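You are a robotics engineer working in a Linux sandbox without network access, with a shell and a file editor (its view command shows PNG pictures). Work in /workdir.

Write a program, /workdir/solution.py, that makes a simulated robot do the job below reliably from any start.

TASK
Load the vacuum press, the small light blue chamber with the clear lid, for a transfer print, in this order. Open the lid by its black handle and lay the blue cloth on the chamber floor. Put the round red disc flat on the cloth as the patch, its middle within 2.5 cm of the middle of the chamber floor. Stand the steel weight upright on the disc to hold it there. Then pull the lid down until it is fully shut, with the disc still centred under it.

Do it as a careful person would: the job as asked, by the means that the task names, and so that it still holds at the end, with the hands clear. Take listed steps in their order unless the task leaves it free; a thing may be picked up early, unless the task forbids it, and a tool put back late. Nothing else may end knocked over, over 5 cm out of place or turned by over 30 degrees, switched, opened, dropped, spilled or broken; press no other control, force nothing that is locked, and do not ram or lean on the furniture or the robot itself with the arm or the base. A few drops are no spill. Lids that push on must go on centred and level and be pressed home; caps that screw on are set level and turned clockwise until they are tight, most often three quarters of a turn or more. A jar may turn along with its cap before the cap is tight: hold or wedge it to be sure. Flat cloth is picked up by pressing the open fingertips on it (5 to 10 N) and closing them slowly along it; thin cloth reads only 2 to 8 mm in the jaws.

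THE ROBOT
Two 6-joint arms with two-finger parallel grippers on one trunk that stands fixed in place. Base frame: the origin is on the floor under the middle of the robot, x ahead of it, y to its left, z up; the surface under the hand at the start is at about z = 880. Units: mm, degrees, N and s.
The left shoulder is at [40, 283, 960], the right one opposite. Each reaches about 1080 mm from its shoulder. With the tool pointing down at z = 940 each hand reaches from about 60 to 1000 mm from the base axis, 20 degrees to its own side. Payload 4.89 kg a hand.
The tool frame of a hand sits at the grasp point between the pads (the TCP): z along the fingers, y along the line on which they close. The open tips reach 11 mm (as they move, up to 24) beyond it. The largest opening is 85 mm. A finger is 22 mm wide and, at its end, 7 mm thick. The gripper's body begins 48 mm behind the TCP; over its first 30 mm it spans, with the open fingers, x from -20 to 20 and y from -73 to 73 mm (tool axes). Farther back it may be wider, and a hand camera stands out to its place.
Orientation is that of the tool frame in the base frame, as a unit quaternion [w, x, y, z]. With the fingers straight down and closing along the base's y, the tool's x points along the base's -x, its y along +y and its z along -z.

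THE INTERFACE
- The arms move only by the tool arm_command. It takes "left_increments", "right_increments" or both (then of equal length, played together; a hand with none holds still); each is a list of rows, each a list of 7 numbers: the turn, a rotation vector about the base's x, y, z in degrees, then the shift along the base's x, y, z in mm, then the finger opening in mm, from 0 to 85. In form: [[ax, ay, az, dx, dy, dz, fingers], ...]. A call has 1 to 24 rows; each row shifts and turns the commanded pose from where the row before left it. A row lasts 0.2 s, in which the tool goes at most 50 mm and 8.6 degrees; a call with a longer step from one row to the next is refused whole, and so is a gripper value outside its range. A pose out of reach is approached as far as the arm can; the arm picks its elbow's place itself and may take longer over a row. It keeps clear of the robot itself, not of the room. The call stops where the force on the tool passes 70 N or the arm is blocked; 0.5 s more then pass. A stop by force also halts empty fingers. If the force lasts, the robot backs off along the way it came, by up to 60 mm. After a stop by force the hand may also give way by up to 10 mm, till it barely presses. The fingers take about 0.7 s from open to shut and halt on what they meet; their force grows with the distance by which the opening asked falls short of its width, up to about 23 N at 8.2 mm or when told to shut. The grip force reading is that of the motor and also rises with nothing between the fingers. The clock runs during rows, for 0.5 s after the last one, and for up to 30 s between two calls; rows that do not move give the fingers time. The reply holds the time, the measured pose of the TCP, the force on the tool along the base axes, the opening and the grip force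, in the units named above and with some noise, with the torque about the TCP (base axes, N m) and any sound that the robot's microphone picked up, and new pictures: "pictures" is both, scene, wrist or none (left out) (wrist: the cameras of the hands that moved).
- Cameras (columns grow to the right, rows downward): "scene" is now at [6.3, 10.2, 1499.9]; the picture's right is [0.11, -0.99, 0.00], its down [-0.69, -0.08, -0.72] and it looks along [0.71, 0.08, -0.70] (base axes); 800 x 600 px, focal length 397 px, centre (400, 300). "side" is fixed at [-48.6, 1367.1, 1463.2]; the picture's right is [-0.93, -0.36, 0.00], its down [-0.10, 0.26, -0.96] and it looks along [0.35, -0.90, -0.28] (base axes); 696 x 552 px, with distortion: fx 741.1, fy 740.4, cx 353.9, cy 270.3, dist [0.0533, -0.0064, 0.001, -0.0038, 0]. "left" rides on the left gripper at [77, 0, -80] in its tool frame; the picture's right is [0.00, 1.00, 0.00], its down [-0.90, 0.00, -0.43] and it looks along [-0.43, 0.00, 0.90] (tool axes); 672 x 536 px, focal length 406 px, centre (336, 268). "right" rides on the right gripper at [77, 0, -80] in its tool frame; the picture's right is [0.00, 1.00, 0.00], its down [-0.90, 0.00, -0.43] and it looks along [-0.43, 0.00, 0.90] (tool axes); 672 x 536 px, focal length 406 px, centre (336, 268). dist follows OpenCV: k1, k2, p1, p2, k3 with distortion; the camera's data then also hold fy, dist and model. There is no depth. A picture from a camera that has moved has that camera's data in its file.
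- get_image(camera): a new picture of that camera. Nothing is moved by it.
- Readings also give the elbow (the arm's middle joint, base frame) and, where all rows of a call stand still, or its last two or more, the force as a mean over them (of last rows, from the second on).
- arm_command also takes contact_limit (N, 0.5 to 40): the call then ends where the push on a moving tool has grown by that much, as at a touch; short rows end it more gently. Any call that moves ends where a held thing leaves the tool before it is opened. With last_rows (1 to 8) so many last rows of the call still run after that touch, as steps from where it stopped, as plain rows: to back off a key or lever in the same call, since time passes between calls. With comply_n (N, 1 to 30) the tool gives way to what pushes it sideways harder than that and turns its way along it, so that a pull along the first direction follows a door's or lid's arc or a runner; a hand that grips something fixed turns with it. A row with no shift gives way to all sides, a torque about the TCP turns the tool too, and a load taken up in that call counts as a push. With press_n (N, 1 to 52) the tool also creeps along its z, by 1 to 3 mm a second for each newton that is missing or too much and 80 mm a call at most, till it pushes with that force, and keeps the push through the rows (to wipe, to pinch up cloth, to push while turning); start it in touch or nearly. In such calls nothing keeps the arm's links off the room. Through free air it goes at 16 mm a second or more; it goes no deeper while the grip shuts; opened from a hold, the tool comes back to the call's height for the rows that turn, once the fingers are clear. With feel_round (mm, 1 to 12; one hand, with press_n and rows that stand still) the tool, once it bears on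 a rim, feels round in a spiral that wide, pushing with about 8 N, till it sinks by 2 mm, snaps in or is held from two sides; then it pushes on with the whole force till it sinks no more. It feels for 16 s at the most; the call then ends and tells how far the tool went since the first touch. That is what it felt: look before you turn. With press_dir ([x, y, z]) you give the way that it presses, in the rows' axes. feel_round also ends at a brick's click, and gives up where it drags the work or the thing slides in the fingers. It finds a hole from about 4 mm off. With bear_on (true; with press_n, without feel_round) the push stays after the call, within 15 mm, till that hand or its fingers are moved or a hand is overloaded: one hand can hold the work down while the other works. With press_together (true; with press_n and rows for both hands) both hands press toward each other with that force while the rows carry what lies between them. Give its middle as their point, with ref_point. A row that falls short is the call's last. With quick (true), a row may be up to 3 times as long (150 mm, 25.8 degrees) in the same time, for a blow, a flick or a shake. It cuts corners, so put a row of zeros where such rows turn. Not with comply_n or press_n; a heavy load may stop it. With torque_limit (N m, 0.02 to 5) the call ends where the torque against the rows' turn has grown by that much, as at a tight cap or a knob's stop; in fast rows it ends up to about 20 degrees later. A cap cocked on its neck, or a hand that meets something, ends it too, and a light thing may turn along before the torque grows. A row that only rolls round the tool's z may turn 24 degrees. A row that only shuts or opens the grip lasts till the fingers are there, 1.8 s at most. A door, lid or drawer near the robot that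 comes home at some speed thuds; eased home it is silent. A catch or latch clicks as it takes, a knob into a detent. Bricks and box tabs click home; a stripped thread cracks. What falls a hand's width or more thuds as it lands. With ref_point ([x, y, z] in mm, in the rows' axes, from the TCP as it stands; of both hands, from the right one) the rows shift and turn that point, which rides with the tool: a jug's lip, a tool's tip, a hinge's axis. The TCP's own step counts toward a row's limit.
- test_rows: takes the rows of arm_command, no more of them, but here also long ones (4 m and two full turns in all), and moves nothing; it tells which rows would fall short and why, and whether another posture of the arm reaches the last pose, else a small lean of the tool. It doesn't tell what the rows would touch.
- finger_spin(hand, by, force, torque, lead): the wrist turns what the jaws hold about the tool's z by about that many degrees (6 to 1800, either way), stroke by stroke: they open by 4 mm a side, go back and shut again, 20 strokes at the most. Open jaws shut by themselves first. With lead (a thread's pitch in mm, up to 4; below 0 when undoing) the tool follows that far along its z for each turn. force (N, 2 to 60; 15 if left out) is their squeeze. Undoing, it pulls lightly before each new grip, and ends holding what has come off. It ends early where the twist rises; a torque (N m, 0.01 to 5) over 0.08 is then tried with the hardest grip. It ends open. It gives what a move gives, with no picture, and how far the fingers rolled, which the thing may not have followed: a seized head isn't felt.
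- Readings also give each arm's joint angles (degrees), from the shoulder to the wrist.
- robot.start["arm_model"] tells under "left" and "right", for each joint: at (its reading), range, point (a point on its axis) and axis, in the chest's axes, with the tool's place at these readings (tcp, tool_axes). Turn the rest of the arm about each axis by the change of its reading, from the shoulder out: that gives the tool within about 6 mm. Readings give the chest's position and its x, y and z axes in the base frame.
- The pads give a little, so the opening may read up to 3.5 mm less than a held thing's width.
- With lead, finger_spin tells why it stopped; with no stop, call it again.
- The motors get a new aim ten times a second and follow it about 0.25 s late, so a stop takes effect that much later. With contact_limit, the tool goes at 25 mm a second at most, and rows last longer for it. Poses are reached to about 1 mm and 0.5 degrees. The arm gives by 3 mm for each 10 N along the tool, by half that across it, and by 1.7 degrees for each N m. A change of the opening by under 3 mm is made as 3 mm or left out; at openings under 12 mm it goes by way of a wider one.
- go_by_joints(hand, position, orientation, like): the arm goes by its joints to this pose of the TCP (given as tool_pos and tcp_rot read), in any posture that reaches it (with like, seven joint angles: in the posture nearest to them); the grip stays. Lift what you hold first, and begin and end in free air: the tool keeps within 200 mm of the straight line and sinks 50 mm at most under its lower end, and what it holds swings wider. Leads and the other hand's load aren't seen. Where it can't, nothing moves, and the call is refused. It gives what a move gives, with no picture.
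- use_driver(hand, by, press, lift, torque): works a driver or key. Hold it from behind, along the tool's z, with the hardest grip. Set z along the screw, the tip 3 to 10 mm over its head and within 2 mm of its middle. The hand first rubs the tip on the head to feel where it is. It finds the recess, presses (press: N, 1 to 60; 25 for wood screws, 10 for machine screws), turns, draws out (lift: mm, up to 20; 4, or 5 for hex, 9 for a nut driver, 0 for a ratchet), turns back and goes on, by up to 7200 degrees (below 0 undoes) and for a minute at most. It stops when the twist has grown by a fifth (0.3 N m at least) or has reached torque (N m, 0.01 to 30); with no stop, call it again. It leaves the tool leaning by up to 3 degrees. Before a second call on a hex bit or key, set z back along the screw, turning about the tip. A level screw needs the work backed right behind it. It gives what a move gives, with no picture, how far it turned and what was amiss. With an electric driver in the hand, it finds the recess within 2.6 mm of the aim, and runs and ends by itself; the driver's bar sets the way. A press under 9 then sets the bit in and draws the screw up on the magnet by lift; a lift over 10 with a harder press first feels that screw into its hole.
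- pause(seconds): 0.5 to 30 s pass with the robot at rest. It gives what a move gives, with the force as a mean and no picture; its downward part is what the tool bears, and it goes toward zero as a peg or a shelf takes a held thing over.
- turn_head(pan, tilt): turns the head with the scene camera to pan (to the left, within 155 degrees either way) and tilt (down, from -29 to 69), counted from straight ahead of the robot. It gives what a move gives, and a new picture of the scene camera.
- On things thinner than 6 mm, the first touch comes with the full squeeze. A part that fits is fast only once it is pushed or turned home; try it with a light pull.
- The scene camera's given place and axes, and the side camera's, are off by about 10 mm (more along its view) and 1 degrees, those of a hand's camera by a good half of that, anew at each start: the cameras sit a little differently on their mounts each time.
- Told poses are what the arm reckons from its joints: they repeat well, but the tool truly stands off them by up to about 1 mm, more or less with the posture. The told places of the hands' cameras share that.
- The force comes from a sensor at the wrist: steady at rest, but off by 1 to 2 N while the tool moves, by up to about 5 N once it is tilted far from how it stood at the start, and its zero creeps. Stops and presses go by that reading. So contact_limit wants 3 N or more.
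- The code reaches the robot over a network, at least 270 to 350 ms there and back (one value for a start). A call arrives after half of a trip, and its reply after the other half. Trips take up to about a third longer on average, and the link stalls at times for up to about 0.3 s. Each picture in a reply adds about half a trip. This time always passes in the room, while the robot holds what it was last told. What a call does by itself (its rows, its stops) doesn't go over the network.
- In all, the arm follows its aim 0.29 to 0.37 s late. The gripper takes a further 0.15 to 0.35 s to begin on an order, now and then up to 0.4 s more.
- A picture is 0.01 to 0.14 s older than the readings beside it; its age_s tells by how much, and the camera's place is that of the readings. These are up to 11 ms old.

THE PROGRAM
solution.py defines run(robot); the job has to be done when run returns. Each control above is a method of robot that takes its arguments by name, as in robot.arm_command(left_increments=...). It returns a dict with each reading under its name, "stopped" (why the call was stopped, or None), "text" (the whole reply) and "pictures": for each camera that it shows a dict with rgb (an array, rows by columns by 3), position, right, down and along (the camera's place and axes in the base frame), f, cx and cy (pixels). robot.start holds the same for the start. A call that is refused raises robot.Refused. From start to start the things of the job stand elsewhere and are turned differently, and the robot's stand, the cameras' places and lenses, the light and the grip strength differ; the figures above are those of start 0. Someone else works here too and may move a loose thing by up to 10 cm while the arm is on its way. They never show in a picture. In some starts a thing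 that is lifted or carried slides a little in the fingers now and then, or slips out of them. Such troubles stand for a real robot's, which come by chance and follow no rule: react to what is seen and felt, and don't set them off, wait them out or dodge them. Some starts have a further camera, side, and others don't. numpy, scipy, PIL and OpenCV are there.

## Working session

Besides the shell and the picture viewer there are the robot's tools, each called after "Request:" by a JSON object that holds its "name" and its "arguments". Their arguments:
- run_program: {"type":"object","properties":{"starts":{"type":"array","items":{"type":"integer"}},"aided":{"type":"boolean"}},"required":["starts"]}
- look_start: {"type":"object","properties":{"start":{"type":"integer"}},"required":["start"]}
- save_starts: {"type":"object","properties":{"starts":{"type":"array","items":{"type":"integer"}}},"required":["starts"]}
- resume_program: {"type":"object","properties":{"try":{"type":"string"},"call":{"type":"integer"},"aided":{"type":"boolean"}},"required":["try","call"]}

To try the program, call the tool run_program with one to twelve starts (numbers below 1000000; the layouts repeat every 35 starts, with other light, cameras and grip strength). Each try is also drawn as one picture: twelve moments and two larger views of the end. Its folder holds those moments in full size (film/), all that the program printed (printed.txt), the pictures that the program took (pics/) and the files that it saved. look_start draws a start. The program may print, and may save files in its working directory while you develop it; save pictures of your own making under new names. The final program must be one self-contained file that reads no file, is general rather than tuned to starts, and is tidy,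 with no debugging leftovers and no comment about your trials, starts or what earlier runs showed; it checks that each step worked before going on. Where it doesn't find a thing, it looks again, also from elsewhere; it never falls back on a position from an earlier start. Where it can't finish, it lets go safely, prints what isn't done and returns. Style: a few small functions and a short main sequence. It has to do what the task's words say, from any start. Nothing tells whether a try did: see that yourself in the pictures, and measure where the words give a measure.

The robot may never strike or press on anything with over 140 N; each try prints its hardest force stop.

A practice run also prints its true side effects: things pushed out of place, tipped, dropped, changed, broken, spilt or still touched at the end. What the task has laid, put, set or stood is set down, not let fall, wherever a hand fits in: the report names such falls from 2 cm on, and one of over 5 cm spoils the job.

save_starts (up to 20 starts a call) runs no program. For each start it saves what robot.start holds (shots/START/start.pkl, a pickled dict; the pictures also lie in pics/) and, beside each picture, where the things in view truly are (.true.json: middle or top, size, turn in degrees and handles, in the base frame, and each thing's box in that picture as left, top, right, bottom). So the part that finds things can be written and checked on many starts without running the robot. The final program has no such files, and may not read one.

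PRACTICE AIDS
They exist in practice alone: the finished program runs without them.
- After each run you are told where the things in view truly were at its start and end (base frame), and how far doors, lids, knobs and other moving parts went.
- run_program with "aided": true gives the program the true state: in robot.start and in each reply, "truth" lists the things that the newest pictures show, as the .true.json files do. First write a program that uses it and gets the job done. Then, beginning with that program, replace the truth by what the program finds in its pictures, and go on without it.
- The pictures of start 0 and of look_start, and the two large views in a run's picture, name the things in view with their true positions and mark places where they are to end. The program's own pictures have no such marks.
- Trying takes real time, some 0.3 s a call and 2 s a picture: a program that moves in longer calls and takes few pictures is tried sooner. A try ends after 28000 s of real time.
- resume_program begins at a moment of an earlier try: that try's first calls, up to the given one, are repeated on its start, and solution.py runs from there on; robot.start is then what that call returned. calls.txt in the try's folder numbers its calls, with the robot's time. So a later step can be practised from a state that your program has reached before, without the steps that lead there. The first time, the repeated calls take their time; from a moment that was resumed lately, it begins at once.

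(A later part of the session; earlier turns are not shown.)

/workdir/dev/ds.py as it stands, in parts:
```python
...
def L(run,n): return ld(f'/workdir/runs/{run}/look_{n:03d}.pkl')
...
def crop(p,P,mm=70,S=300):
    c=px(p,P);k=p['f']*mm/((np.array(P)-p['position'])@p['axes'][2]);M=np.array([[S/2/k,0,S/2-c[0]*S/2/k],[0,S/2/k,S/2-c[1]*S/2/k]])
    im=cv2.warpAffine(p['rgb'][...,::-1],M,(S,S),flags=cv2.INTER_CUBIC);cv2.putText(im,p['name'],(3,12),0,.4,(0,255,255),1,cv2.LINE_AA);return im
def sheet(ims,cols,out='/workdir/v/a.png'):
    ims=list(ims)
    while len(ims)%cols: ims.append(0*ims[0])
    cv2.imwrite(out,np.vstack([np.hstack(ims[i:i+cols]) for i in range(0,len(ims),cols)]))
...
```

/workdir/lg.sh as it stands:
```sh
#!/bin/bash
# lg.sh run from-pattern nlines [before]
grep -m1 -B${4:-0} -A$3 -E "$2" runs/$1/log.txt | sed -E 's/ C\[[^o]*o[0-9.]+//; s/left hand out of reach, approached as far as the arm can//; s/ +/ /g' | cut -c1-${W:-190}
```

Request:
{"name": "run_program", "arguments": {"starts": [39,40,41,45,46,54,58,62,65,66,63,44], "aided": true}}

```text
start 39: the program ran to its end; ended at 663 s after 264 calls; force stops 0; side effects: none; picture: runs/032_start39/film.png
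truly, at the start (base frame, mm): vacuum chamber lid middle [666.0, 158.0, 975.0], turned to -0.0 degrees (shut 0.0, open 100.0); lens cloth middle [437.0, 162.0, 881.0], its own corners [[544.0, 66.0, 884.0], [536.0, 263.0, 881.0], [337.0, 255.0, 881.0], [346.0, 59.0, 882.0]], 100% lying open; vacuum chamber floor top [668.0, 158.0, 900.0], turned -90.0 degrees; metal disc middle [563.0, -135.0, 884.0], turned 11.0 degrees; test weight middle [558.0, 577.0, 908.0], turned 80.0 degrees; vent valve middle [668.0, -30.0, 1072.0], turned to 0.0 degrees (shut 0.0, open 90.0)
truly, at the end (base frame, mm): vacuum chamber lid middle [666.0, 158.0, 975.0], turned to -0.0 degrees (shut 0.0, open 100.0); lens cloth middle [700.0, 151.0, 906.0], its own corners [[594.0, 72.0, 901.0], [626.0, 247.0, 921.0], [746.0, 236.0, 903.0], [726.0, 68.0, 941.0]], 70% lying open; vacuum chamber floor top [668.0, 158.0, 900.0], turned -90.0 degrees; metal disc middle [668.0, 157.0, 904.0], turned 11.0 degrees; test weight middle [669.0, 156.0, 936.0], turned 81.0 degrees; curing oven door middle [562.0, -370.0, 1032.0], turned to 0.0 degrees (shut 0.0, open 115.0); vent valve middle [668.0, -30.0, 1072.0], turned to 0.0 degrees (shut 0.0, open 90.0); oven temperature dial middle [537.0, -570.0, 1050.0], turned to 0.0 degrees (shut 0.0, open 120.0); torque arm middle [618.0, 600.0, 986.0], turned to -0.0 degrees (shut 0.0, open 25.0); vacuum pump switch middle [537.0, -30.0, 925.0], turned to 0.0 degrees (shut 0.0, open 90.0)
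truly, parts that move: vacuum chamber lid turns from 0 (shut) to 100 (open) degrees: -0 at the start, -0 to 84.1 on the way, -0 at the end; vent valve turns from 0 (shut) to 90 (open) degrees: 0 at the start, 0 to 0 on the way, 0 at the end; torque arm turns from 0 (shut) to 25 (open) degrees: -0 at the start, -0 to -0 on the way, -0 at the end; vacuum pump switch turns from 0 (shut) to 90 (open) degrees: 0 at the start, 0 to 0 on the way, 0 at the end; curing oven door turns from 0 (shut) to 115 (open) degrees: 0 at the start, 0 to 0 on the way, 0 at the end; oven temperature dial turns from 0 (shut) to 120 (open) degrees: 0 at the start, 0 to 0 on the way, 0 at the end; torque checker zero button slides from 0 (shut) to 4 (open) mm: -0 at the start, -0 to -0 on the way, -0 at the end; torque checker power switch turns from 0 (shut) to 90 (open) degrees: -0 at the start, -0 to -0 on the way, -0 at the end
lay_disc: the disc does not lie face up in the middle
lay_disc: stopped in row 5 (left hand): the held thing left the tool; the commanded pose is now the measured one
lay_disc: stopped in row 5 (left hand): the held thing left the tool; the commanded pose is now the measured one
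lay_disc: stopped in row 16 (left hand): the held thing left the tool; the commanded pose is now the measured one
stand_weight: stopped in row 5 (left hand): the held thing left the tool; the commanded pose is now the measured one
The press is loaded and shut.

start 40: the program ran to its end; ended at 304 s after 110 calls; force stops 0; side effects: none; picture: runs/032_start40/film.png
truly, at the start (base frame, mm): vacuum chamber lid middle [566.0, 157.0, 975.0], turned to -0.0 degrees (shut 0.0, open 100.0); lens cloth middle [337.0, 162.0, 881.0], its own corners [[444.0, 65.0, 884.0], [436.0, 263.0, 881.0], [237.0, 255.0, 881.0], [246.0, 59.0, 882.0]], 100% lying open; vacuum chamber floor top [568.0, 157.0, 900.0], turned -90.0 degrees; metal disc middle [406.0, -220.0, 884.0], turned 69.0 degrees; test weight middle [362.0, 494.0, 908.0], turned -139.0 degrees; vent valve middle [568.0, -30.0, 1072.0], turned to 0.0 degrees (shut 0.0, open 90.0); vacuum pump switch middle [437.0, -30.0, 925.0], turned to 0.0 degrees (shut 0.0, open 90.0); valve block middle [716.0, 281.0, 1469.0], turned -90.0 degrees; curing oven door middle [461.0, -370.0, 1032.0], turned to 0.0 degrees (shut 0.0, open 115.0); valve block middle [763.0, 280.0, 1469.0], turned -90.0 degrees
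truly, at the end (base frame, mm): vacuum chamber lid middle [566.0, 157.0, 975.0], turned to -0.0 degrees (shut 0.0, open 100.0); lens cloth middle [596.0, 148.0, 905.0], its own corners [[494.0, 71.0, 902.0], [512.0, 247.0, 908.0], [637.0, 239.0, 903.0], [620.0, 69.0, 940.0]], 72% lying open; vacuum chamber floor top [568.0, 157.0, 900.0], turned -90.0 degrees; metal disc middle [567.0, 158.0, 904.0], turned 64.0 degrees; test weight middle [567.0, 159.0, 936.0], turned -139.0 degrees; curing oven door middle [461.0, -370.0, 1032.0], turned to 0.0 degrees (shut 0.0, open 115.0); vent valve middle [568.0, -30.0, 1072.0], turned to 0.0 degrees (shut 0.0, open 90.0); valve block middle [716.0, 281.0, 1469.0], turned -90.0 degrees; torque arm middle [518.0, 599.0, 986.0], turned to -0.0 degrees (shut 0.0, open 25.0); oven temperature dial middle [437.0, -570.0, 1050.0], turned to 0.0 degrees (shut 0.0, open 120.0); metal disc middle [730.0, 481.0, 1482.0], turned -120.0 degrees; vacuum pump switch middle [437.0, -30.0, 925.0], turned to 0.0 degrees (shut 0.0, open 90.0)
truly, parts that move: vacuum chamber lid turns from 0 (shut) to 100 (open) degrees: -0 at the start, -0 to 84.6 on the way, -0 at the end; vent valve turns from 0 (shut) to 90 (open) degrees: 0 at the start, 0 to 0 on the way, 0 at the end; vacuum pump switch turns from 0 (shut) to 90 (open) degrees: 0 at the start, 0 to 0 on the way, 0 at the end; curing oven door turns from 0 (shut) to 115 (open) degrees: 0 at the start, 0 to 0 on the way, 0 at the end; torque arm turns from 0 (shut) to 25 (open) degrees: -0 at the start, -0 to -0 on the way, -0 at the end; oven temperature dial turns from 0 (shut) to 120 (open) degrees: 0 at the start, 0 to 0 on the way, 0 at the end; torque checker zero button slides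 from 0 (shut) to 4 (open) mm: -0 at the start, -0 to -0 on the way, -0 at the end; torque checker power switch turns from 0 (shut) to 90 (open) degrees: -0 at the start, -0 to -0 on the way, -0 at the end
The press is loaded and shut.

start 41: the program ran to its end; ended at 283 s after 107 calls; force stops 0; side effects: none; picture: runs/032_start41/film.png
truly, at the start (base frame, mm): vacuum chamber lid middle [566.0, 158.0, 975.0], turned to -0.0 degrees (shut 0.0, open 100.0); lens cloth middle [337.0, 162.0, 881.0], its own corners [[444.0, 66.0, 884.0], [436.0, 263.0, 881.0], [237.0, 255.0, 881.0], [246.0, 59.0, 882.0]], 100% lying open; vacuum chamber floor top [568.0, 158.0, 900.0], turned -90.0 degrees; metal disc middle [378.0, 6.0, 884.0], turned -32.0 degrees; test weight middle [330.0, 458.0, 908.0], turned 92.0 degrees; vent valve middle [568.0, -30.0, 1072.0], turned to 0.0 degrees (shut 0.0, open 90.0); vacuum pump switch middle [437.0, -30.0, 925.0], turned to 0.0 degrees (shut 0.0, open 90.0); curing oven door middle [462.0, -370.0, 1032.0], turned to 0.0 degrees (shut 0.0, open 115.0)
truly, at the end (base frame, mm): vacuum chamber lid middle [566.0, 158.0, 975.0], turned to -0.0 degrees (shut 0.0, open 100.0); lens cloth middle [596.0, 160.0, 904.0], its own corners [[493.0, 74.0, 901.0], [522.0, 247.0, 929.0], [630.0, 242.0, 906.0], [624.0, 68.0, 930.0]], 71% lying open; vacuum chamber floor top [568.0, 158.0, 900.0], turned -90.0 degrees; metal disc middle [571.0, 158.0, 905.0], turned -43.0 degrees; test weight middle [572.0, 158.0, 937.0], turned 91.0 degrees; curing oven door middle [462.0, -370.0, 1032.0], turned to 0.0 degrees (shut 0.0, open 115.0); vent valve middle [568.0, -30.0, 1072.0], turned to 0.0 degrees (shut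 0.0, open 90.0); torque arm middle [518.0, 599.0, 986.0], turned to -0.0 degrees (shut 0.0, open 25.0); oven temperature dial middle [437.0, -570.0, 1050.0], turned to 0.0 degrees (shut 0.0, open 120.0); vacuum pump switch middle [437.0, -30.0, 925.0], turned to 0.0 degrees (shut 0.0, open 90.0)
truly, parts that move: vacuum chamber lid turns from 0 (shut) to 100 (open) degrees: -0 at the start, -0 to 83.2 on the way, -0 at the end; vent valve turns from 0 (shut) to 90 (open) degrees: 0 at the start, 0 to 0 on the way, 0 at the end; vacuum pump switch turns from 0 (shut) to 90 (open) degrees: 0 at the start, 0 to 0 on the way, 0 at the end; curing oven door turns from 0 (shut) to 115 (open) degrees: 0 at the start, 0 to 0 on the way, 0 at the end; torque arm turns from 0 (shut) to 25 (open) degrees: -0 at the start, -0 to -0 on the way, -0 at the end; torque checker zero button slides from 0 (shut) to 4 (open) mm: -0 at the start, -0 to -0 on the way, -0 at the end; torque checker power switch turns from 0 (shut) to 90 (open) degrees: -0 at the start, -0 to -0 on the way, -0 at the end; weights drawer slides from 0 (shut) to 382 (open) mm: 0 at the start, 0 to 0 on the way, 0 at the end
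lay_disc: the disc has been moved
The press is loaded and shut.

start 45: the program ran to its end; ended at 306 s after 110 calls; force stops 0; side effects: none; picture: runs/032_start45/film.png
truly, at the start (base frame, mm): vacuum chamber lid middle [616.0, 157.0, 975.0], turned to -0.0 degrees (shut 0.0, open 100.0); lens cloth middle [387.0, 162.0, 881.0], its own corners [[494.0, 65.0, 884.0], [486.0, 263.0, 881.0], [287.0, 255.0, 881.0], [296.0, 59.0, 882.0]], 100% lying open; vacuum chamber floor top [618.0, 157.0, 900.0], turned -90.0 degrees; metal disc middle [465.0, -173.0, 884.0], turned -159.0 degrees; test weight middle [384.0, 594.0, 908.0], turned 8.0 degrees; vent valve middle [618.0, -30.0, 1072.0], turned to 0.0 degrees (shut 0.0, open 90.0); vacuum pump switch middle [487.0, -30.0, 925.0], turned to 0.0 degrees (shut 0.0, open 90.0); curing oven door middle [511.0, -370.0, 1032.0], turned to 0.0 degrees (shut 0.0, open 115.0)
truly, at the end (base frame, mm): vacuum chamber lid middle [616.0, 157.0, 975.0], turned to -0.0 degrees (shut 0.0, open 100.0); lens cloth middle [645.0, 151.0, 905.0], its own corners [[541.0, 73.0, 901.0], [562.0, 247.0, 916.0], [697.0, 242.0, 903.0], [666.0, 68.0, 935.0]], 73% lying open; vacuum chamber floor top [618.0, 157.0, 900.0], turned -90.0 degrees; metal disc middle [614.0, 158.0, 905.0], turned -156.0 degrees; test weight middle [614.0, 157.0, 937.0], turned 9.0 degrees; curing oven door middle [511.0, -370.0, 1032.0], turned to 0.0 degrees (shut 0.0, open 115.0); vent valve middle [618.0, -30.0, 1072.0], turned to 0.0 degrees (shut 0.0, open 90.0); oven temperature dial middle [487.0, -570.0, 1050.0], turned to 0.0 degrees (shut 0.0, open 120.0); torque arm middle [568.0, 599.0, 986.0], turned to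 -0.0 degrees (shut 0.0, open 25.0); vacuum pump switch middle [487.0, -30.0, 925.0], turned to 0.0 degrees (shut 0.0, open 90.0)
truly, parts that move: vacuum chamber lid turns from 0 (shut) to 100 (open) degrees: -0 at the start, -0 to 83 on the way, -0 at the end; vent valve turns from 0 (shut) to 90 (open) degrees: 0 at the start, 0 to 0 on the way, 0 at the end; vacuum pump switch turns from 0 (shut) to 90 (open) degrees: 0 at the start, 0 to 0 on the way, 0 at the end; curing oven door turns from 0 (shut) to 115 (open) degrees: 0 at the start, 0 to 0 on the way, 0 at the end; torque arm turns from 0 (shut) to 25 (open) degrees: -0 at the start, -0 to -0 on the way, -0 at the end; oven temperature dial turns from 0 (shut) to 120 (open) degrees: 0 at the start, 0 to 0 on the way, 0 at the end; torque checker zero button slides from 0 (shut) to 4 (open) mm: -0 at the start, -0 to -0 on the way, -0 at the end; torque checker power switch turns from 0 (shut) to 90 (open) degrees: -0 at the start, -0 to -0 on the way, -0 at the end
The press is loaded and shut.

start 46: the program ran to its end; ended at 336 s after 124 calls; force stops 0; side effects: none; picture: runs/032_start46/film.png
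truly, at the start (base frame, mm): vacuum chamber lid middle [566.0, 157.0, 975.0], turned to -0.0 degrees (shut 0.0, open 100.0); lens cloth middle [337.0, 162.0, 881.0], its own corners [[444.0, 65.0, 884.0], [436.0, 263.0, 881.0], [237.0, 255.0, 881.0], [246.0, 59.0, 882.0]], 100% lying open; vacuum chamber floor top [568.0, 157.0, 900.0], turned -90.0 degrees; metal disc middle [393.0, -134.0, 884.0], turned 82.0 degrees; test weight middle [470.0, 571.0, 908.0], turned -67.0 degrees; vent valve middle [568.0, -30.0, 1072.0], turned to 0.0 degrees (shut 0.0, open 90.0); vacuum pump switch middle [437.0, -30.0, 925.0], turned to 0.0 degrees (shut 0.0, open 90.0); parts bin middle [788.0, 310.0, 1500.0], turned -90.0 degrees; curing oven door middle [461.0, -370.0, 1032.0], turned to 0.0 degrees (shut 0.0, open 115.0)
truly, at the end (base frame, mm): vacuum chamber lid middle [566.0, 157.0, 975.0], turned to -0.0 degrees (shut 0.0, open 100.0); lens cloth middle [597.0, 157.0, 905.0], its own corners [[498.0, 69.0, 901.0], [507.0, 247.0, 918.0], [638.0, 241.0, 906.0], [628.0, 68.0, 924.0]], 73% lying open; vacuum chamber floor top [568.0, 157.0, 900.0], turned -90.0 degrees; metal disc middle [567.0, 159.0, 904.0], turned 82.0 degrees; test weight middle [569.0, 159.0, 936.0], turned -65.0 degrees; curing oven door middle [461.0, -370.0, 1032.0], turned to 0.0 degrees (shut 0.0, open 115.0); vent valve middle [568.0, -30.0, 1072.0], turned to 0.0 degrees (shut 0.0, open 90.0); oven temperature dial middle [437.0, -570.0, 1050.0], turned to 0.0 degrees (shut 0.0, open 120.0); torque arm middle [518.0, 599.0, 986.0], turned to -0.0 degrees (shut 0.0, open 25.0); vacuum pump switch middle [437.0, -30.0, 925.0], turned to 0.0 degrees (shut 0.0, open 90.0)
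truly, parts that move: vacuum chamber lid turns from 0 (shut) to 100 (open) degrees: -0 at the start, -0 to 83.9 on the way, -0 at the end; vent valve turns from 0 (shut) to 90 (open) degrees: 0 at the start, 0 to 0 on the way, 0 at the end; vacuum pump switch turns from 0 (shut) to 90 (open) degrees: 0 at the start, 0 to 0 on the way, 0 at the end; curing oven door turns from 0 (shut) to 115 (open) degrees: 0 at the start, 0 to 0 on the way, 0 at the end; torque arm turns from 0 (shut) to 25 (open) degrees: -0 at the start, -0 to -0 on the way, -0 at the end; oven temperature dial turns from 0 (shut) to 120 (open) degrees: 0 at the start, 0 to 0 on the way, 0 at the end; torque checker zero button slides from 0 (shut) to 4 (open) mm: -0 at the start, -0 to -0 on the way, -0 at the end; torque checker power switch turns from 0 (shut) to 90 (open) degrees: -0 at the start, -0 to -0 on the way, -0 at the end
The press is loaded and shut.

start 54: the program ran to its end; ended at 308 s after 109 calls; force stops 0; side effects: none; picture: runs/032_start54/film.png
truly, at the start (base frame, mm): vacuum chamber lid middle [566.0, 157.0, 975.0], turned to -0.0 degrees (shut 0.0, open 100.0); lens cloth middle [337.0, 162.0, 881.0], its own corners [[444.0, 65.0, 884.0], [436.0, 263.0, 881.0], [237.0, 255.0, 881.0], [246.0, 59.0, 882.0]], 100% lying open; vacuum chamber floor top [568.0, 157.0, 900.0], turned -90.0 degrees; metal disc middle [395.0, -122.0, 884.0], turned -16.0 degrees; test weight middle [332.0, 491.0, 908.0], turned -178.0 degrees; vent valve middle [568.0, -30.0, 1072.0], turned to 0.0 degrees (shut 0.0, open 90.0); curing oven door middle [461.0, -370.0, 1032.0], turned to 0.0 degrees (shut 0.0, open 115.0); vacuum pump switch middle [437.0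, -30.0, 925.0], turned to 0.0 degrees (shut 0.0, open 90.0); torque arm middle [518.0, 599.0, 986.0], turned to -0.0 degrees (shut 0.0, open 25.0); parts bin middle [788.0, 310.0, 1500.0], turned -90.0 degrees
truly, at the end (base frame, mm): vacuum chamber lid middle [566.0, 157.0, 975.0], turned to -0.0 degrees (shut 0.0, open 100.0); lens cloth middle [596.0, 154.0, 905.0], its own corners [[495.0, 71.0, 901.0], [510.0, 247.0, 917.0], [642.0, 244.0, 911.0], [627.0, 68.0, 932.0]], 73% lying open; vacuum chamber floor top [568.0, 157.0, 900.0], turned -90.0 degrees; metal disc middle [568.0, 158.0, 904.0], turned -13.0 degrees; test weight middle [570.0, 158.0, 936.0], turned -173.0 degrees; curing oven door middle [461.0, -370.0, 1032.0], turned to 0.0 degrees (shut 0.0, open 115.0); vent valve middle [568.0, -30.0, 1072.0], turned to 0.0 degrees (shut 0.0, open 90.0); oven temperature dial middle [437.0, -570.0, 1050.0], turned to 0.0 degrees (shut 0.0, open 120.0); torque arm middle [518.0, 599.0, 986.0], turned to -0.0 degrees (shut 0.0, open 25.0); vacuum pump switch middle [437.0, -30.0, 925.0], turned to 0.0 degrees (shut 0.0, open 90.0)
truly, parts that move: vacuum chamber lid turns from 0 (shut) to 100 (open) degrees: -0 at the start, -0 to 84 on the way, -0 at the end; vent valve turns from 0 (shut) to 90 (open) degrees: 0 at the start, 0 to 0 on the way, 0 at the end; curing oven door turns from 0 (shut) to 115 (open) degrees: 0 at the start, 0 to 0 on the way, 0 at the end; vacuum pump switch turns from 0 (shut) to 90 (open) degrees: 0 at the start, 0 to 0 on the way, 0 at the end; torque arm turns from 0 (shut) to 25 (open) degrees: -0 at the start, -0 to -0 on the way, -0 at the end; torque checker zero button slides from 0 (shut) to 4 (open) mm: -0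 at the start, -0 to -0 on the way, -0 at the end; torque checker power switch turns from 0 (shut) to 90 (open) degrees: -0 at the start, -0 to -0 on the way, -0 at the end; weights drawer slides from 0 (shut) to 382 (open) mm: 0 at the start, 0 to 0 on the way, 0 at the end
The press is loaded and shut.

start 58: the program ran to its end; ended at 302 s after 111 calls; force stops 0; side effects: none; picture: runs/032_start58/film.png
truly, at the start (base frame, mm): vacuum chamber lid middle [566.0, 157.0, 975.0], turned to -0.0 degrees (shut 0.0, open 100.0); lens cloth middle [337.0, 162.0, 881.0], its own corners [[444.0, 65.0, 884.0], [436.0, 263.0, 881.0], [237.0, 255.0, 881.0], [246.0, 59.0, 882.0]], 100% lying open; vacuum chamber floor top [568.0, 157.0, 900.0], turned -90.0 degrees; metal disc middle [416.0, -235.0, 884.0], turned -89.0 degrees; test weight middle [293.0, 361.0, 908.0], turned 72.0 degrees; vent valve middle [568.0, -30.0, 1072.0], turned to 0.0 degrees (shut 0.0, open 90.0); vacuum pump switch middle [437.0, -30.0, 925.0], turned to 0.0 degrees (shut 0.0, open 90.0); curing oven door middle [461.0, -370.0, 1032.0], turned to 0.0 degrees (shut 0.0, open 115.0)
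truly, at the end (base frame, mm): vacuum chamber lid middle [566.0, 157.0, 975.0], turned to -0.0 degrees (shut 0.0, open 100.0); lens cloth middle [590.0, 158.0, 906.0], its own corners [[483.0, 74.0, 901.0], [516.0, 247.0, 930.0], [629.0, 244.0, 910.0], [628.0, 68.0, 944.0]], 72% lying open; vacuum chamber floor top [568.0, 157.0, 900.0], turned -90.0 degrees; metal disc middle [566.0, 157.0, 905.0], turned -86.0 degrees; test weight middle [565.0, 157.0, 937.0], turned 71.0 degrees; curing oven door middle [461.0, -370.0, 1032.0], turned to 0.0 degrees (shut 0.0, open 115.0); vent valve middle [568.0, -30.0, 1072.0], turned to 0.0 degrees (shut 0.0, open 90.0); torque arm middle [518.0, 599.0, 986.0], turned to -0.0 degrees (shut 0.0, open 25.0); oven temperature dial middle [437.0, -570.0, 1050.0], turned to 0.0 degrees (shut 0.0, open 120.0); vacuum pump switch middle [437.0, -30.0, 925.0], turned to 0.0 degrees (shut 0.0, open 90.0)
truly, parts that move: vacuum chamber lid turns from 0 (shut) to 100 (open) degrees: -0 at the start, -0 to 83.3 on the way, -0 at the end; vent valve turns from 0 (shut) to 90 (open) degrees: 0 at the start, 0 to 0 on the way, 0 at the end; vacuum pump switch turns from 0 (shut) to 90 (open) degrees: 0 at the start, 0 to 0 on the way, 0 at the end; curing oven door turns from 0 (shut) to 115 (open) degrees: 0 at the start, 0 to 0 on the way, 0 at the end; torque arm turns from 0 (shut) to 25 (open) degrees: -0 at the start, -0 to -0 on the way, -0 at the end; oven temperature dial turns from 0 (shut) to 120 (open) degrees: 0 at the start, 0 to 0 on the way, 0 at the end; torque checker zero button slides from 0 (shut) to 4 (open) mm: -0 at the start, -0 to -0 on the way, -0 at the end; torque checker power switch turns from 0 (shut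) to 90 (open) degrees: -0 at the start, -0 to -0 on the way, -0 at the end
The press is loaded and shut.

start 62: the program ran to its end; ended at 332 s after 122 calls; force stops 0; side effects: none; picture: runs/032_start62/film.png
truly, at the start (base frame, mm): vacuum chamber lid middle [566.0, 157.0, 975.0], turned to -0.0 degrees (shut 0.0, open 100.0); lens cloth middle [337.0, 162.0, 881.0], its own corners [[444.0, 65.0, 884.0], [436.0, 263.0, 881.0], [237.0, 255.0, 881.0], [246.0, 59.0, 882.0]], 100% lying open; vacuum chamber floor top [568.0, 157.0, 900.0], turned -90.0 degrees; metal disc middle [376.0, -259.0, 884.0], turned -8.0 degrees; test weight middle [336.0, 390.0, 908.0], turned -147.0 degrees; vent valve middle [568.0, -30.0, 1072.0], turned to 0.0 degrees (shut 0.0, open 90.0); curing oven door middle [461.0, -370.0, 1032.0], turned to 0.0 degrees (shut 0.0, open 115.0); vacuum pump switch middle [437.0, -30.0, 925.0], turned to 0.0 degrees (shut 0.0, open 90.0); parts bin middle [788.0, 310.0, 1500.0], turned -90.0 degrees
truly, at the end (base frame, mm): vacuum chamber lid middle [566.0, 157.0, 975.0], turned to -0.0 degrees (shut 0.0, open 100.0); lens cloth middle [595.0, 152.0, 905.0], its own corners [[494.0, 72.0, 901.0], [509.0, 247.0, 913.0], [636.0, 244.0, 908.0], [622.0, 68.0, 934.0]], 73% lying open; vacuum chamber floor top [568.0, 157.0, 900.0], turned -90.0 degrees; metal disc middle [567.0, 157.0, 905.0], turned -9.0 degrees; test weight middle [570.0, 158.0, 937.0], turned -151.0 degrees; curing oven door middle [461.0, -370.0, 1032.0], turned to 0.0 degrees (shut 0.0, open 115.0); vent valve middle [568.0, -30.0, 1072.0], turned to 0.0 degrees (shut 0.0, open 90.0); oven temperature dial middle [437.0, -570.0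, 1050.0], turned to 0.0 degrees (shut 0.0, open 120.0); torque arm middle [518.0, 599.0, 986.0], turned to -0.0 degrees (shut 0.0, open 25.0); vacuum pump switch middle [437.0, -30.0, 925.0], turned to 0.0 degrees (shut 0.0, open 90.0)
truly, parts that move: vacuum chamber lid turns from 0 (shut) to 100 (open) degrees: -0 at the start, -0 to 83.7 on the way, -0 at the end; vent valve turns from 0 (shut) to 90 (open) degrees: 0 at the start, 0 to 0 on the way, 0 at the end; curing oven door turns from 0 (shut) to 115 (open) degrees: 0 at the start, 0 to 0 on the way, 0 at the end; vacuum pump switch turns from 0 (shut) to 90 (open) degrees: 0 at the start, 0 to 0 on the way, 0 at the end; torque arm turns from 0 (shut) to 25 (open) degrees: -0 at the start, -0 to -0 on the way, -0 at the end; torque checker zero button slides from 0 (shut) to 4 (open) mm: -0 at the start, -0 to -0 on the way, -0 at the end; torque checker power switch turns from 0 (shut) to 90 (open) degrees: -0 at the start, -0 to -0 on the way, -0 at the end; curing oven power switch turns from 0 (shut) to 90 (open) degrees: 0 at the start, 0 to 0 on the way, 0 at the end
stand_weight: the weight has been moved
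The press is loaded and shut.

start 65: the program ran to its end; ended at 344 s after 133 calls; force stops 0; side effects: none; picture: runs/032_start65/film.png
truly, at the start (base frame, mm): vacuum chamber lid middle [616.0, 108.0, 975.0], turned to -0.0 degrees (shut 0.0, open 100.0); lens cloth middle [387.0, 112.0, 881.0], its own corners [[494.0, 15.0, 884.0], [486.0, 213.0, 881.0], [287.0, 205.0, 881.0], [296.0, 9.0, 882.0]], 100% lying open; vacuum chamber floor top [618.0, 108.0, 900.0], turned -90.0 degrees; metal disc middle [442.0, -152.0, 884.0], turned 127.0 degrees; test weight middle [411.0, 330.0, 908.0], turned 112.0 degrees; vent valve middle [618.0, -80.0, 1072.0], turned to 0.0 degrees (shut 0.0, open 90.0); vacuum pump switch middle [487.0, -80.0, 925.0], turned to 0.0 degrees (shut 0.0, open 90.0); curing oven door middle [511.0, -420.0, 1032.0], turned to 0.0 degrees (shut 0.0, open 115.0)
truly, at the end (base frame, mm): vacuum chamber lid middle [616.0, 108.0, 975.0], turned to -0.0 degrees (shut 0.0, open 100.0); lens cloth middle [645.0, 101.0, 905.0], its own corners [[545.0, 20.0, 901.0], [556.0, 197.0, 902.0], [693.0, 194.0, 906.0], [670.0, 18.0, 933.0]], 73% lying open; vacuum chamber floor top [618.0, 108.0, 900.0], turned -90.0 degrees; metal disc middle [621.0, 108.0, 905.0], turned 141.0 degrees; test weight middle [623.0, 108.0, 937.0], turned 111.0 degrees; curing oven door middle [511.0, -420.0, 1032.0], turned to 0.0 degrees (shut 0.0, open 115.0); vent valve middle [618.0, -80.0, 1072.0], turned to 0.0 degrees (shut 0.0, open 90.0); torque arm middle [568.0, 549.0, 986.0], turned to -0.0 degrees (shut 0.0, open 25.0); oven temperature dial middle [487.0, -620.0, 1050.0], turned to 0.0 degrees (shut 0.0, open 120.0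); vacuum pump switch middle [487.0, -80.0, 925.0], turned to 0.0 degrees (shut 0.0, open 90.0)
truly, parts that move: vacuum chamber lid turns from 0 (shut) to 100 (open) degrees: -0 at the start, -0 to 83.4 on the way, -0 at the end; vent valve turns from 0 (shut) to 90 (open) degrees: 0 at the start, 0 to 0 on the way, 0 at the end; vacuum pump switch turns from 0 (shut) to 90 (open) degrees: 0 at the start, 0 to 0 on the way, 0 at the end; curing oven door turns from 0 (shut) to 115 (open) degrees: 0 at the start, 0 to 0 on the way, 0 at the end; torque arm turns from 0 (shut) to 25 (open) degrees: -0 at the start, -0 to -0 on the way, -0 at the end; oven temperature dial turns from 0 (shut) to 120 (open) degrees: 0 at the start, 0 to 0 on the way, 0 at the end; torque checker zero button slides from 0 (shut) to 4 (open) mm: -0 at the start, -0 to -0 on the way, -0 at the end; torque checker power switch turns from 0 (shut) to 90 (open) degrees: -0 at the start, -0 to -0 on the way, -0 at the end
lay_disc: stopped in row 17 (right hand): the held thing left the tool; the commanded pose is now the measured one
The press is loaded and shut.

start 66: the program ran to its end; ended at 311 s after 112 calls; force stops 0; side effects: none; picture: runs/032_start66/film.png
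truly, at the start (base frame, mm): vacuum chamber lid middle [566.0, 157.0, 975.0], turned to -0.0 degrees (shut 0.0, open 100.0); lens cloth middle [337.0, 162.0, 881.0], its own corners [[444.0, 65.0, 884.0], [436.0, 263.0, 881.0], [237.0, 255.0, 881.0], [246.0, 59.0, 882.0]], 100% lying open; vacuum chamber floor top [568.0, 157.0, 900.0], turned -90.0 degrees; metal disc middle [286.0, -251.0, 884.0], turned -140.0 degrees; test weight middle [456.0, 569.0, 908.0], turned 75.0 degrees; vent valve middle [568.0, -30.0, 1072.0], turned to 0.0 degrees (shut 0.0, open 90.0); vacuum pump switch middle [437.0, -30.0, 925.0], turned to 0.0 degrees (shut 0.0, open 90.0); curing oven door middle [461.0, -370.0, 1032.0], turned to 0.0 degrees (shut 0.0, open 115.0); parts bin middle [788.0, 310.0, 1500.0], turned -90.0 degrees
truly, at the end (base frame, mm): vacuum chamber lid middle [566.0, 157.0, 975.0], turned to -0.0 degrees (shut 0.0, open 100.0); lens cloth middle [597.0, 151.0, 905.0], its own corners [[496.0, 71.0, 901.0], [509.0, 247.0, 902.0], [644.0, 240.0, 907.0], [621.0, 69.0, 931.0]], 73% lying open; vacuum chamber floor top [568.0, 157.0, 900.0], turned -90.0 degrees; metal disc middle [567.0, 158.0, 904.0], turned -137.0 degrees; test weight middle [567.0, 160.0, 936.0], turned 75.0 degrees; curing oven door middle [461.0, -370.0, 1032.0], turned to 0.0 degrees (shut 0.0, open 115.0); vent valve middle [568.0, -30.0, 1072.0], turned to 0.0 degrees (shut 0.0, open 90.0); torque arm middle [518.0, 599.0, 986.0], turned to -0.0 degrees (shut 0.0, open 25.0); oven temperature dial middle [437.0, -570.0, 1050.0], turned to 0.0 degrees (shut 0.0, open 120.0); vacuum pump switch middle [437.0, -30.0, 925.0], turned to 0.0 degrees (shut 0.0, open 90.0)
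truly, parts that move: vacuum chamber lid turns from 0 (shut) to 100 (open) degrees: -0 at the start, -0 to 84 on the way, -0 at the end; vent valve turns from 0 (shut) to 90 (open) degrees: 0 at the start, 0 to 0 on the way, 0 at the end; vacuum pump switch turns from 0 (shut) to 90 (open) degrees: 0 at the start, 0 to 0 on the way, 0 at the end; curing oven door turns from 0 (shut) to 115 (open) degrees: 0 at the start, 0 to 0 on the way, 0 at the end; torque arm turns from 0 (shut) to 25 (open) degrees: -0 at the start, -0 to -0 on the way, -0 at the end; oven temperature dial turns from 0 (shut) to 120 (open) degrees: 0 at the start, 0 to 0 on the way, 0 at the end; torque checker zero button slides from 0 (shut) to 4 (open) mm: -0 at the start, -0 to -0 on the way, -0 at the end; torque checker power switch turns from 0 (shut) to 90 (open) degrees: -0 at the start, -0 to -0 on the way, -0 at the end
The press is loaded and shut.

start 63: the program ran to its end; ended at 315 s after 113 calls; force stops 0; side effects: none; picture: runs/032_start63/film.png
truly, at the start (base frame, mm): vacuum chamber lid middle [566.0, 157.0, 975.0], turned to -0.0 degrees (shut 0.0, open 100.0); lens cloth middle [337.0, 162.0, 881.0], its own corners [[444.0, 65.0, 884.0], [436.0, 263.0, 881.0], [237.0, 255.0, 881.0], [246.0, 59.0, 882.0]], 100% lying open; vacuum chamber floor top [568.0, 157.0, 900.0], turned -90.0 degrees; metal disc middle [361.0, -279.0, 884.0], turned -88.0 degrees; test weight middle [437.0, 585.0, 908.0], turned 141.0 degrees; vent valve middle [568.0, -30.0, 1072.0], turned to 0.0 degrees (shut 0.0, open 90.0); curing oven door middle [461.0, -370.0, 1032.0], turned to 0.0 degrees (shut 0.0, open 115.0); vacuum pump switch middle [437.0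, -30.0, 925.0], turned to 0.0 degrees (shut 0.0, open 90.0); parts bin middle [788.0, 310.0, 1500.0], turned -90.0 degrees
truly, at the end (base frame, mm): vacuum chamber lid middle [566.0, 157.0, 975.0], turned to -0.0 degrees (shut 0.0, open 100.0); lens cloth middle [594.0, 152.0, 904.0], its own corners [[492.0, 71.0, 901.0], [508.0, 247.0, 915.0], [645.0, 244.0, 903.0], [626.0, 68.0, 933.0]], 74% lying open; vacuum chamber floor top [568.0, 157.0, 900.0], turned -90.0 degrees; metal disc middle [566.0, 157.0, 904.0], turned -87.0 degrees; test weight middle [566.0, 156.0, 936.0], turned 140.0 degrees; curing oven door middle [461.0, -370.0, 1032.0], turned to 0.0 degrees (shut 0.0, open 115.0); vent valve middle [568.0, -30.0, 1072.0], turned to 0.0 degrees (shut 0.0, open 90.0); torque arm middle [518.0, 599.0, 986.0], turned to -0.0 degrees (shut 0.0, open 25.0); oven temperature dial middle [437.0, -570.0, 1050.0], turned to 0.0 degrees (shut 0.0, open 120.0); vacuum pump switch middle [437.0, -30.0, 925.0], turned to 0.0 degrees (shut 0.0, open 90.0)
truly, parts that move: vacuum chamber lid turns from 0 (shut) to 100 (open) degrees: -0 at the start, -0 to 83.8 on the way, -0 at the end; vent valve turns from 0 (shut) to 90 (open) degrees: 0 at the start, 0 to 0 on the way, 0 at the end; curing oven door turns from 0 (shut) to 115 (open) degrees: 0 at the start, 0 to 0 on the way, 0 at the end; vacuum pump switch turns from 0 (shut) to 90 (open) degrees: 0 at the start, 0 to 0 on the way, 0 at the end; torque arm turns from 0 (shut) to 25 (open) degrees: -0 at the start, -0 to -0 on the way, -0 at the end; oven temperature dial turns from 0 (shut) to 120 (open) degrees: 0 at the start, 0 to 0 on the way, 0 at the end; torque checker zero button slides from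 0 (shut) to 4 (open) mm: -0 at the start, -0 to -0 on the way, -0 at the end; torque checker power switch turns from 0 (shut) to 90 (open) degrees: -0 at the start, -0 to -0 on the way, -0 at the end
The press is loaded and shut.

start 44: the program ran to its end; ended at 294 s after 108 calls; force stops 0; side effects: none; picture: runs/032_start44/film.png
truly, at the start (base frame, mm): vacuum chamber lid middle [566.0, 157.0, 975.0], turned to -0.0 degrees (shut 0.0, open 100.0); lens cloth middle [337.0, 162.0, 881.0], its own corners [[444.0, 65.0, 884.0], [436.0, 263.0, 881.0], [237.0, 255.0, 881.0], [246.0, 59.0, 882.0]], 100% lying open; vacuum chamber floor top [568.0, 157.0, 900.0], turned -90.0 degrees; metal disc middle [397.0, 7.0, 884.0], turned 17.0 degrees; test weight middle [462.0, 370.0, 908.0], turned 28.0 degrees; vent valve middle [568.0, -30.0, 1072.0], turned to 0.0 degrees (shut 0.0, open 90.0); vacuum pump switch middle [437.0, -30.0, 925.0], turned to 0.0 degrees (shut 0.0, open 90.0); curing oven door middle [461.0, -370.0, 1032.0], turned to 0.0 degrees (shut 0.0, open 115.0)
truly, at the end (base frame, mm): vacuum chamber lid middle [566.0, 157.0, 975.0], turned to -0.0 degrees (shut 0.0, open 100.0); lens cloth middle [595.0, 151.0, 905.0], its own corners [[493.0, 72.0, 901.0], [509.0, 247.0, 912.0], [645.0, 243.0, 904.0], [619.0, 68.0, 933.0]], 73% lying open; vacuum chamber floor top [568.0, 157.0, 900.0], turned -90.0 degrees; metal disc middle [566.0, 156.0, 904.0], turned 14.0 degrees; test weight middle [566.0, 156.0, 936.0], turned 12.0 degrees; curing oven door middle [461.0, -370.0, 1032.0], turned to 0.0 degrees (shut 0.0, open 115.0); vent valve middle [568.0, -30.0, 1072.0], turned to 0.0 degrees (shut 0.0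, open 90.0); oven temperature dial middle [437.0, -570.0, 1050.0], turned to 0.0 degrees (shut 0.0, open 120.0); torque arm middle [518.0, 599.0, 986.0], turned to -0.0 degrees (shut 0.0, open 25.0); vacuum pump switch middle [437.0, -30.0, 925.0], turned to 0.0 degrees (shut 0.0, open 90.0)
truly, parts that move: vacuum chamber lid turns from 0 (shut) to 100 (open) degrees: -0 at the start, -0 to 83.7 on the way, -0 at the end; vent valve turns from 0 (shut) to 90 (open) degrees: 0 at the start, 0 to 0 on the way, 0 at the end; vacuum pump switch turns from 0 (shut) to 90 (open) degrees: 0 at the start, 0 to 0 on the way, 0 at the end; curing oven door turns from 0 (shut) to 115 (open) degrees: 0 at the start, 0 to 0 on the way, 0 at the end; torque arm turns from 0 (shut) to 25 (open) degrees: -0 at the start, -0 to -0 on the way, -0 at the end; oven temperature dial turns from 0 (shut) to 120 (open) degrees: 0 at the start, 0 to 0 on the way, 0 at the end; torque checker zero button slides from 0 (shut) to 4 (open) mm: -0 at the start, -0 to -0 on the way, -0 at the end; torque checker power switch turns from 0 (shut) to 90 (open) degrees: -0 at the start, -0 to -0 on the way, -0 at the end
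lay_disc: the disc has been moved
The press is loaded and shut.
```

```bash
cd /workdir; W=170 ./lg.sh 032_start39 '== lay_disc' 500 | sed 's/np.float64//g; s/array//' | grep -E 'grooves|==|!!|D\[|reach|left the' | cut -c1-150; for r in runs/032*; do echo -n "$(basename $r): "; grep -E 'grooves|see_lid' $r/log.txt | sed -E "s/ *(see_lid|shows_grooves) ([0-9.]+|None|True|False) .*: (-?[0-9.]+).*/\3/" | tr '\n' ' '; echo -n ' | '; grep -E " see \(" $r/log.txt | sed -E "s/.*\('(.).*\[np.float64\(([0-9.]+)\).*/\1\2/" | tr '\n' ' '; echo; done
```

```text
== lay_disc
 shows_grooves False {'score': 0.19}
== tip_over
== bring_out
 reach [-116.8 -293.8 13.5] [ 15. -40.] 11
 #62 img scene D[-206.8 -292. -16. ] t0
 reach [-207. -292. 2.2] [0. 0.] 32
 #76 img scene D[-216.9 -19.9 -16. ] t0
 reach [-217. -26.3 4.3] [ 90. -40.] 26
 reach [-216. -20. 2.2] [0. 0.] 49
 #104 img left D[-0.7 -0.4 5. ] t180
 shows_grooves False {'score': 0.01}
!! lay_disc: the disc does not lie face up in the middle
== let_go
== lay_disc
 shows_grooves False {'score': 0.0}
== tip_over
 reach [-0. -1. 23.2] [0. 0.] 18
 #115 t296 l n13 [ -3.3 -0.7 108.4] F[ 0. 0.1 -0.2] w3.6/1.8 J[ 12 23 82 105 90 12] stopped in row 5 (left hand): the held thing left the tool; the co
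!! lay_disc: stopped in row 5 (left hand): the held thing left the tool; the commanded pose is now the measured one
== let_go
== lay_disc
 #119 img scene C[31.2 -6.7 6. ] [[-75, -85, 1], [-42, 90, 21], [78, 78, 3], [57, -90, 41]] top41.0 o0.7 D[ 1.3 -0.5 5. ] t180
 shows_grooves False {'score': 0.0}
== tip_over
 reach [ 2. -2. 23.2] [0. 0.] 17
 #127 t322 l n12 [-32. -0.8 110.1] F[0.1 0.5 0.1] w0.0/12.4 J[ 12 20 86 106 90 13] stopped in row 5 (left hand): the held thing left the tool; the com
!! lay_disc: stopped in row 5 (left hand): the held thing left the tool; the commanded pose is now the measured one
== let_go
== lay_disc
 #131 img scene D[ 4.2 -6.5 5. ] t180
 shows_grooves False {'score': 0.0}
== tip_over
 reach [ 5. -8. 23.2] [-45. 0.] 18
 #145 img scene D[-215.9 -19.9 -16. ] t180
 reach [-216. -25.3 4.3] [ 90. -40.] 25
 #153 t385 l n17 [-215.7 -22.7 38.9] F[-1.7 0.3 0.6] w0.0/16.2 J[ -6 2 135 129 36 80] stopped in row 16 (left hand): the held thing left the tool; the
!! lay_disc: stopped in row 16 (left hand): the held thing left the tool; the commanded pose is now the measured one
== let_go
== lay_disc
 #158 img scene D[-219.2 -65.9 -16. ] t180
 shows_grooves False {'score': -0.0}
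== tip_over
 reach [-219. -67. 2.2] [0. 0.] 50
 reach [-215. -25.3 4.3] [ 90. -40.] 24
 #188 img scene D[-217.9 -19.9 -16. ] t0
 reach [-218. -21. 2.2] [0. 0.] 51
 #201 img left D[-0.7 -0.4 5. ] t0
 shows_grooves True {'score': 0.59}
== stand_weight
== bring_out
 reach [-110.5 419.3 45.2] [ 15. -15.] 18
 reach [-157. 419. 7.8] [0. 0.] 32
 #227 t551 l n13 [-220.8 373.7 43.1] F[0.5 0.1 0.1] w0.8/2.0 J[-35 -8 128 120 90 -35] stopped in row 5 (left hand): the held thing left the tool; the 
!! stand_weight: stopped in row 5 (left hand): the held thing left the tool; the commanded pose is now the measured one
== let_go
== stand_weight
 reach [-160. 419. 7.8] [0. 0.] 32
== check_stack
 #248 img left D[-0.7 -0.4 4. ] t0 W[ 0.3 -1.5 36. ] t0
== shut_lid
== check_stack
== let_go
!! The press is loaded and shut.
032_start39: 0.78 0.85 0.19 0.01 0.0 0.0 0.0 -0.0 0.59 0.83 0.8  | d0.82 d0.82 d0.7 d0.83 d0.75 d0.86 d0.82 d0.83 d0.79 d0.84 d0.81 d0.88 d0.79 d0.59 d0.79 d0.58 d0.79 d0.57 d0.78 d0.82 d0.78 d0.79 d0.81 d0.8 d0.88 d0.82 d0.8 d0.79 d0.83 d0.84 d0.88 d0.78 d0.79 w0.52 w0.79 w0.59 w0.6 w0.79 w0.54 d0.77 w0.6 w0.77 w0.54 w0.66 d0.52 w0.66 d0.53 
032_start40: 0.86 0.9 0.62 0.63 0.9 0.87  | d0.88 d0.86 d0.83 d0.88 d0.85 d0.88 d0.85 d0.86 w0.75 w0.79 w0.64 w0.76 d0.54 w0.73 d0.55 
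032_start41: 0.83 0.9 0.58 0.71 0.66 0.91 0.88  | d0.9 d0.78 d0.71 d0.87 d0.86 d0.88 d0.83 d0.84 w0.76 w0.79 w0.67 w0.74 d0.53 w0.69 d0.54 
032_start44: 0.82 0.86 0.63 0.63 0.63 0.85 0.86  | d0.88 d0.83 d0.79 d0.87 d0.79 d0.89 d0.8 d0.79 w0.77 w0.7 w0.68 w0.7 d0.51 w0.69 d0.52 
032_start45: 0.85 0.86 0.61 0.64 0.88 0.9  | d0.84 d0.83 d0.82 d0.83 d0.79 d0.89 d0.81 d0.81 w0.73 w0.79 w0.7 w0.76 d0.51 w0.75 d0.52 
032_start46: 0.75 0.72 0.55 0.6 0.73 0.83  | d0.87 d0.79 d0.74 d0.85 d0.77 d0.87 d0.79 d0.79 w0.59 w0.74 w0.65 w0.7 w0.74 w0.59 w0.75 d0.54 w0.74 d0.55 
032_start54: 0.78 0.92 0.57 0.59 0.91 0.85  | d0.89 d0.82 d0.8 d0.88 d0.81 d0.86 d0.83 d0.83 w0.69 w0.77 w0.63 w0.77 d0.55 w0.75 d0.56 
032_start58: 0.8 0.94 0.54 0.54 0.94 0.84  | d0.87 d0.83 d0.74 d0.83 d0.72 d0.87 d0.78 d0.78 w0.72 w0.75 w0.67 w0.66 w0.62 
032_start62: 0.87 0.88 0.53 0.54 0.88 0.9  | d0.88 d0.83 d0.77 d0.87 d0.8 d0.88 d0.81 d0.81 w0.77 w0.75 w0.77 d0.81 w0.78 w0.71 w0.66 w0.73 d0.57 w0.69 d0.57 
032_start63: 0.86 0.82 0.63 0.69 0.83 0.89  | d0.82 d0.8 d0.87 d0.85 d0.85 w0.6 w0.72 w0.69 w0.69 w0.79 w0.59 w0.73 d0.49 w0.71 d0.5 
032_start65: 0.83 0.85 0.62 0.63 0.65 0.84 0.88  | d0.87 d0.86 d0.82 d0.87 d0.84 d0.88 d0.86 d0.78 d0.67 d0.88 d0.8 d0.85 d0.81 d0.81 w0.76 w0.71 w0.7 w0.74 d0.54 w0.68 d0.55 
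032_start66: 0.79 0.84 0.62 0.65 0.84 0.81  | d0.83 d0.81 d0.86 d0.82 d0.82 w0.63 w0.74 w0.68 w0.62 w0.76 w0.58 w0.74 d0.42 w0.72 d0.41 
```

```bash
cd /workdir; grep -m1 -B4 'shows_grooves' runs/032_start39/log.txt | cut -c1-170; cd dev; python - <<'E'
from ds import *
import re
ls=open('/workdir/runs/032_start39/log.txt').read().split('\n');ims=[]
for a,b in zip(ls,ls[1:]):
    if 'shows_grooves' in b and 'img' in a:
        p=L('032_start39',int(re.search(r'#(\d+)',a)[1]));D=np.array(p['T']['metal disc']['centre'])-p['origin'];ims.append(crop(p,D,45,300))
p=L('032_start39',201);ims.append(crop(p,[0,0,9],45,300))
sheet(ims[:2]+ims[-2:],4)
E
```

```text
  #50 t150 r n11 [-200.  -288.   159.1] F[-0.5  0.6  0.4] w85.1/0.0 J[ 20   0 102 102  90  19]   
  #51 img right 
     see ('disc', False, array([-110., -292.,  -20.]), 0) [np.float64(0.82)]
  #52 img right 
     shows_grooves False {'score': 0.19}
```

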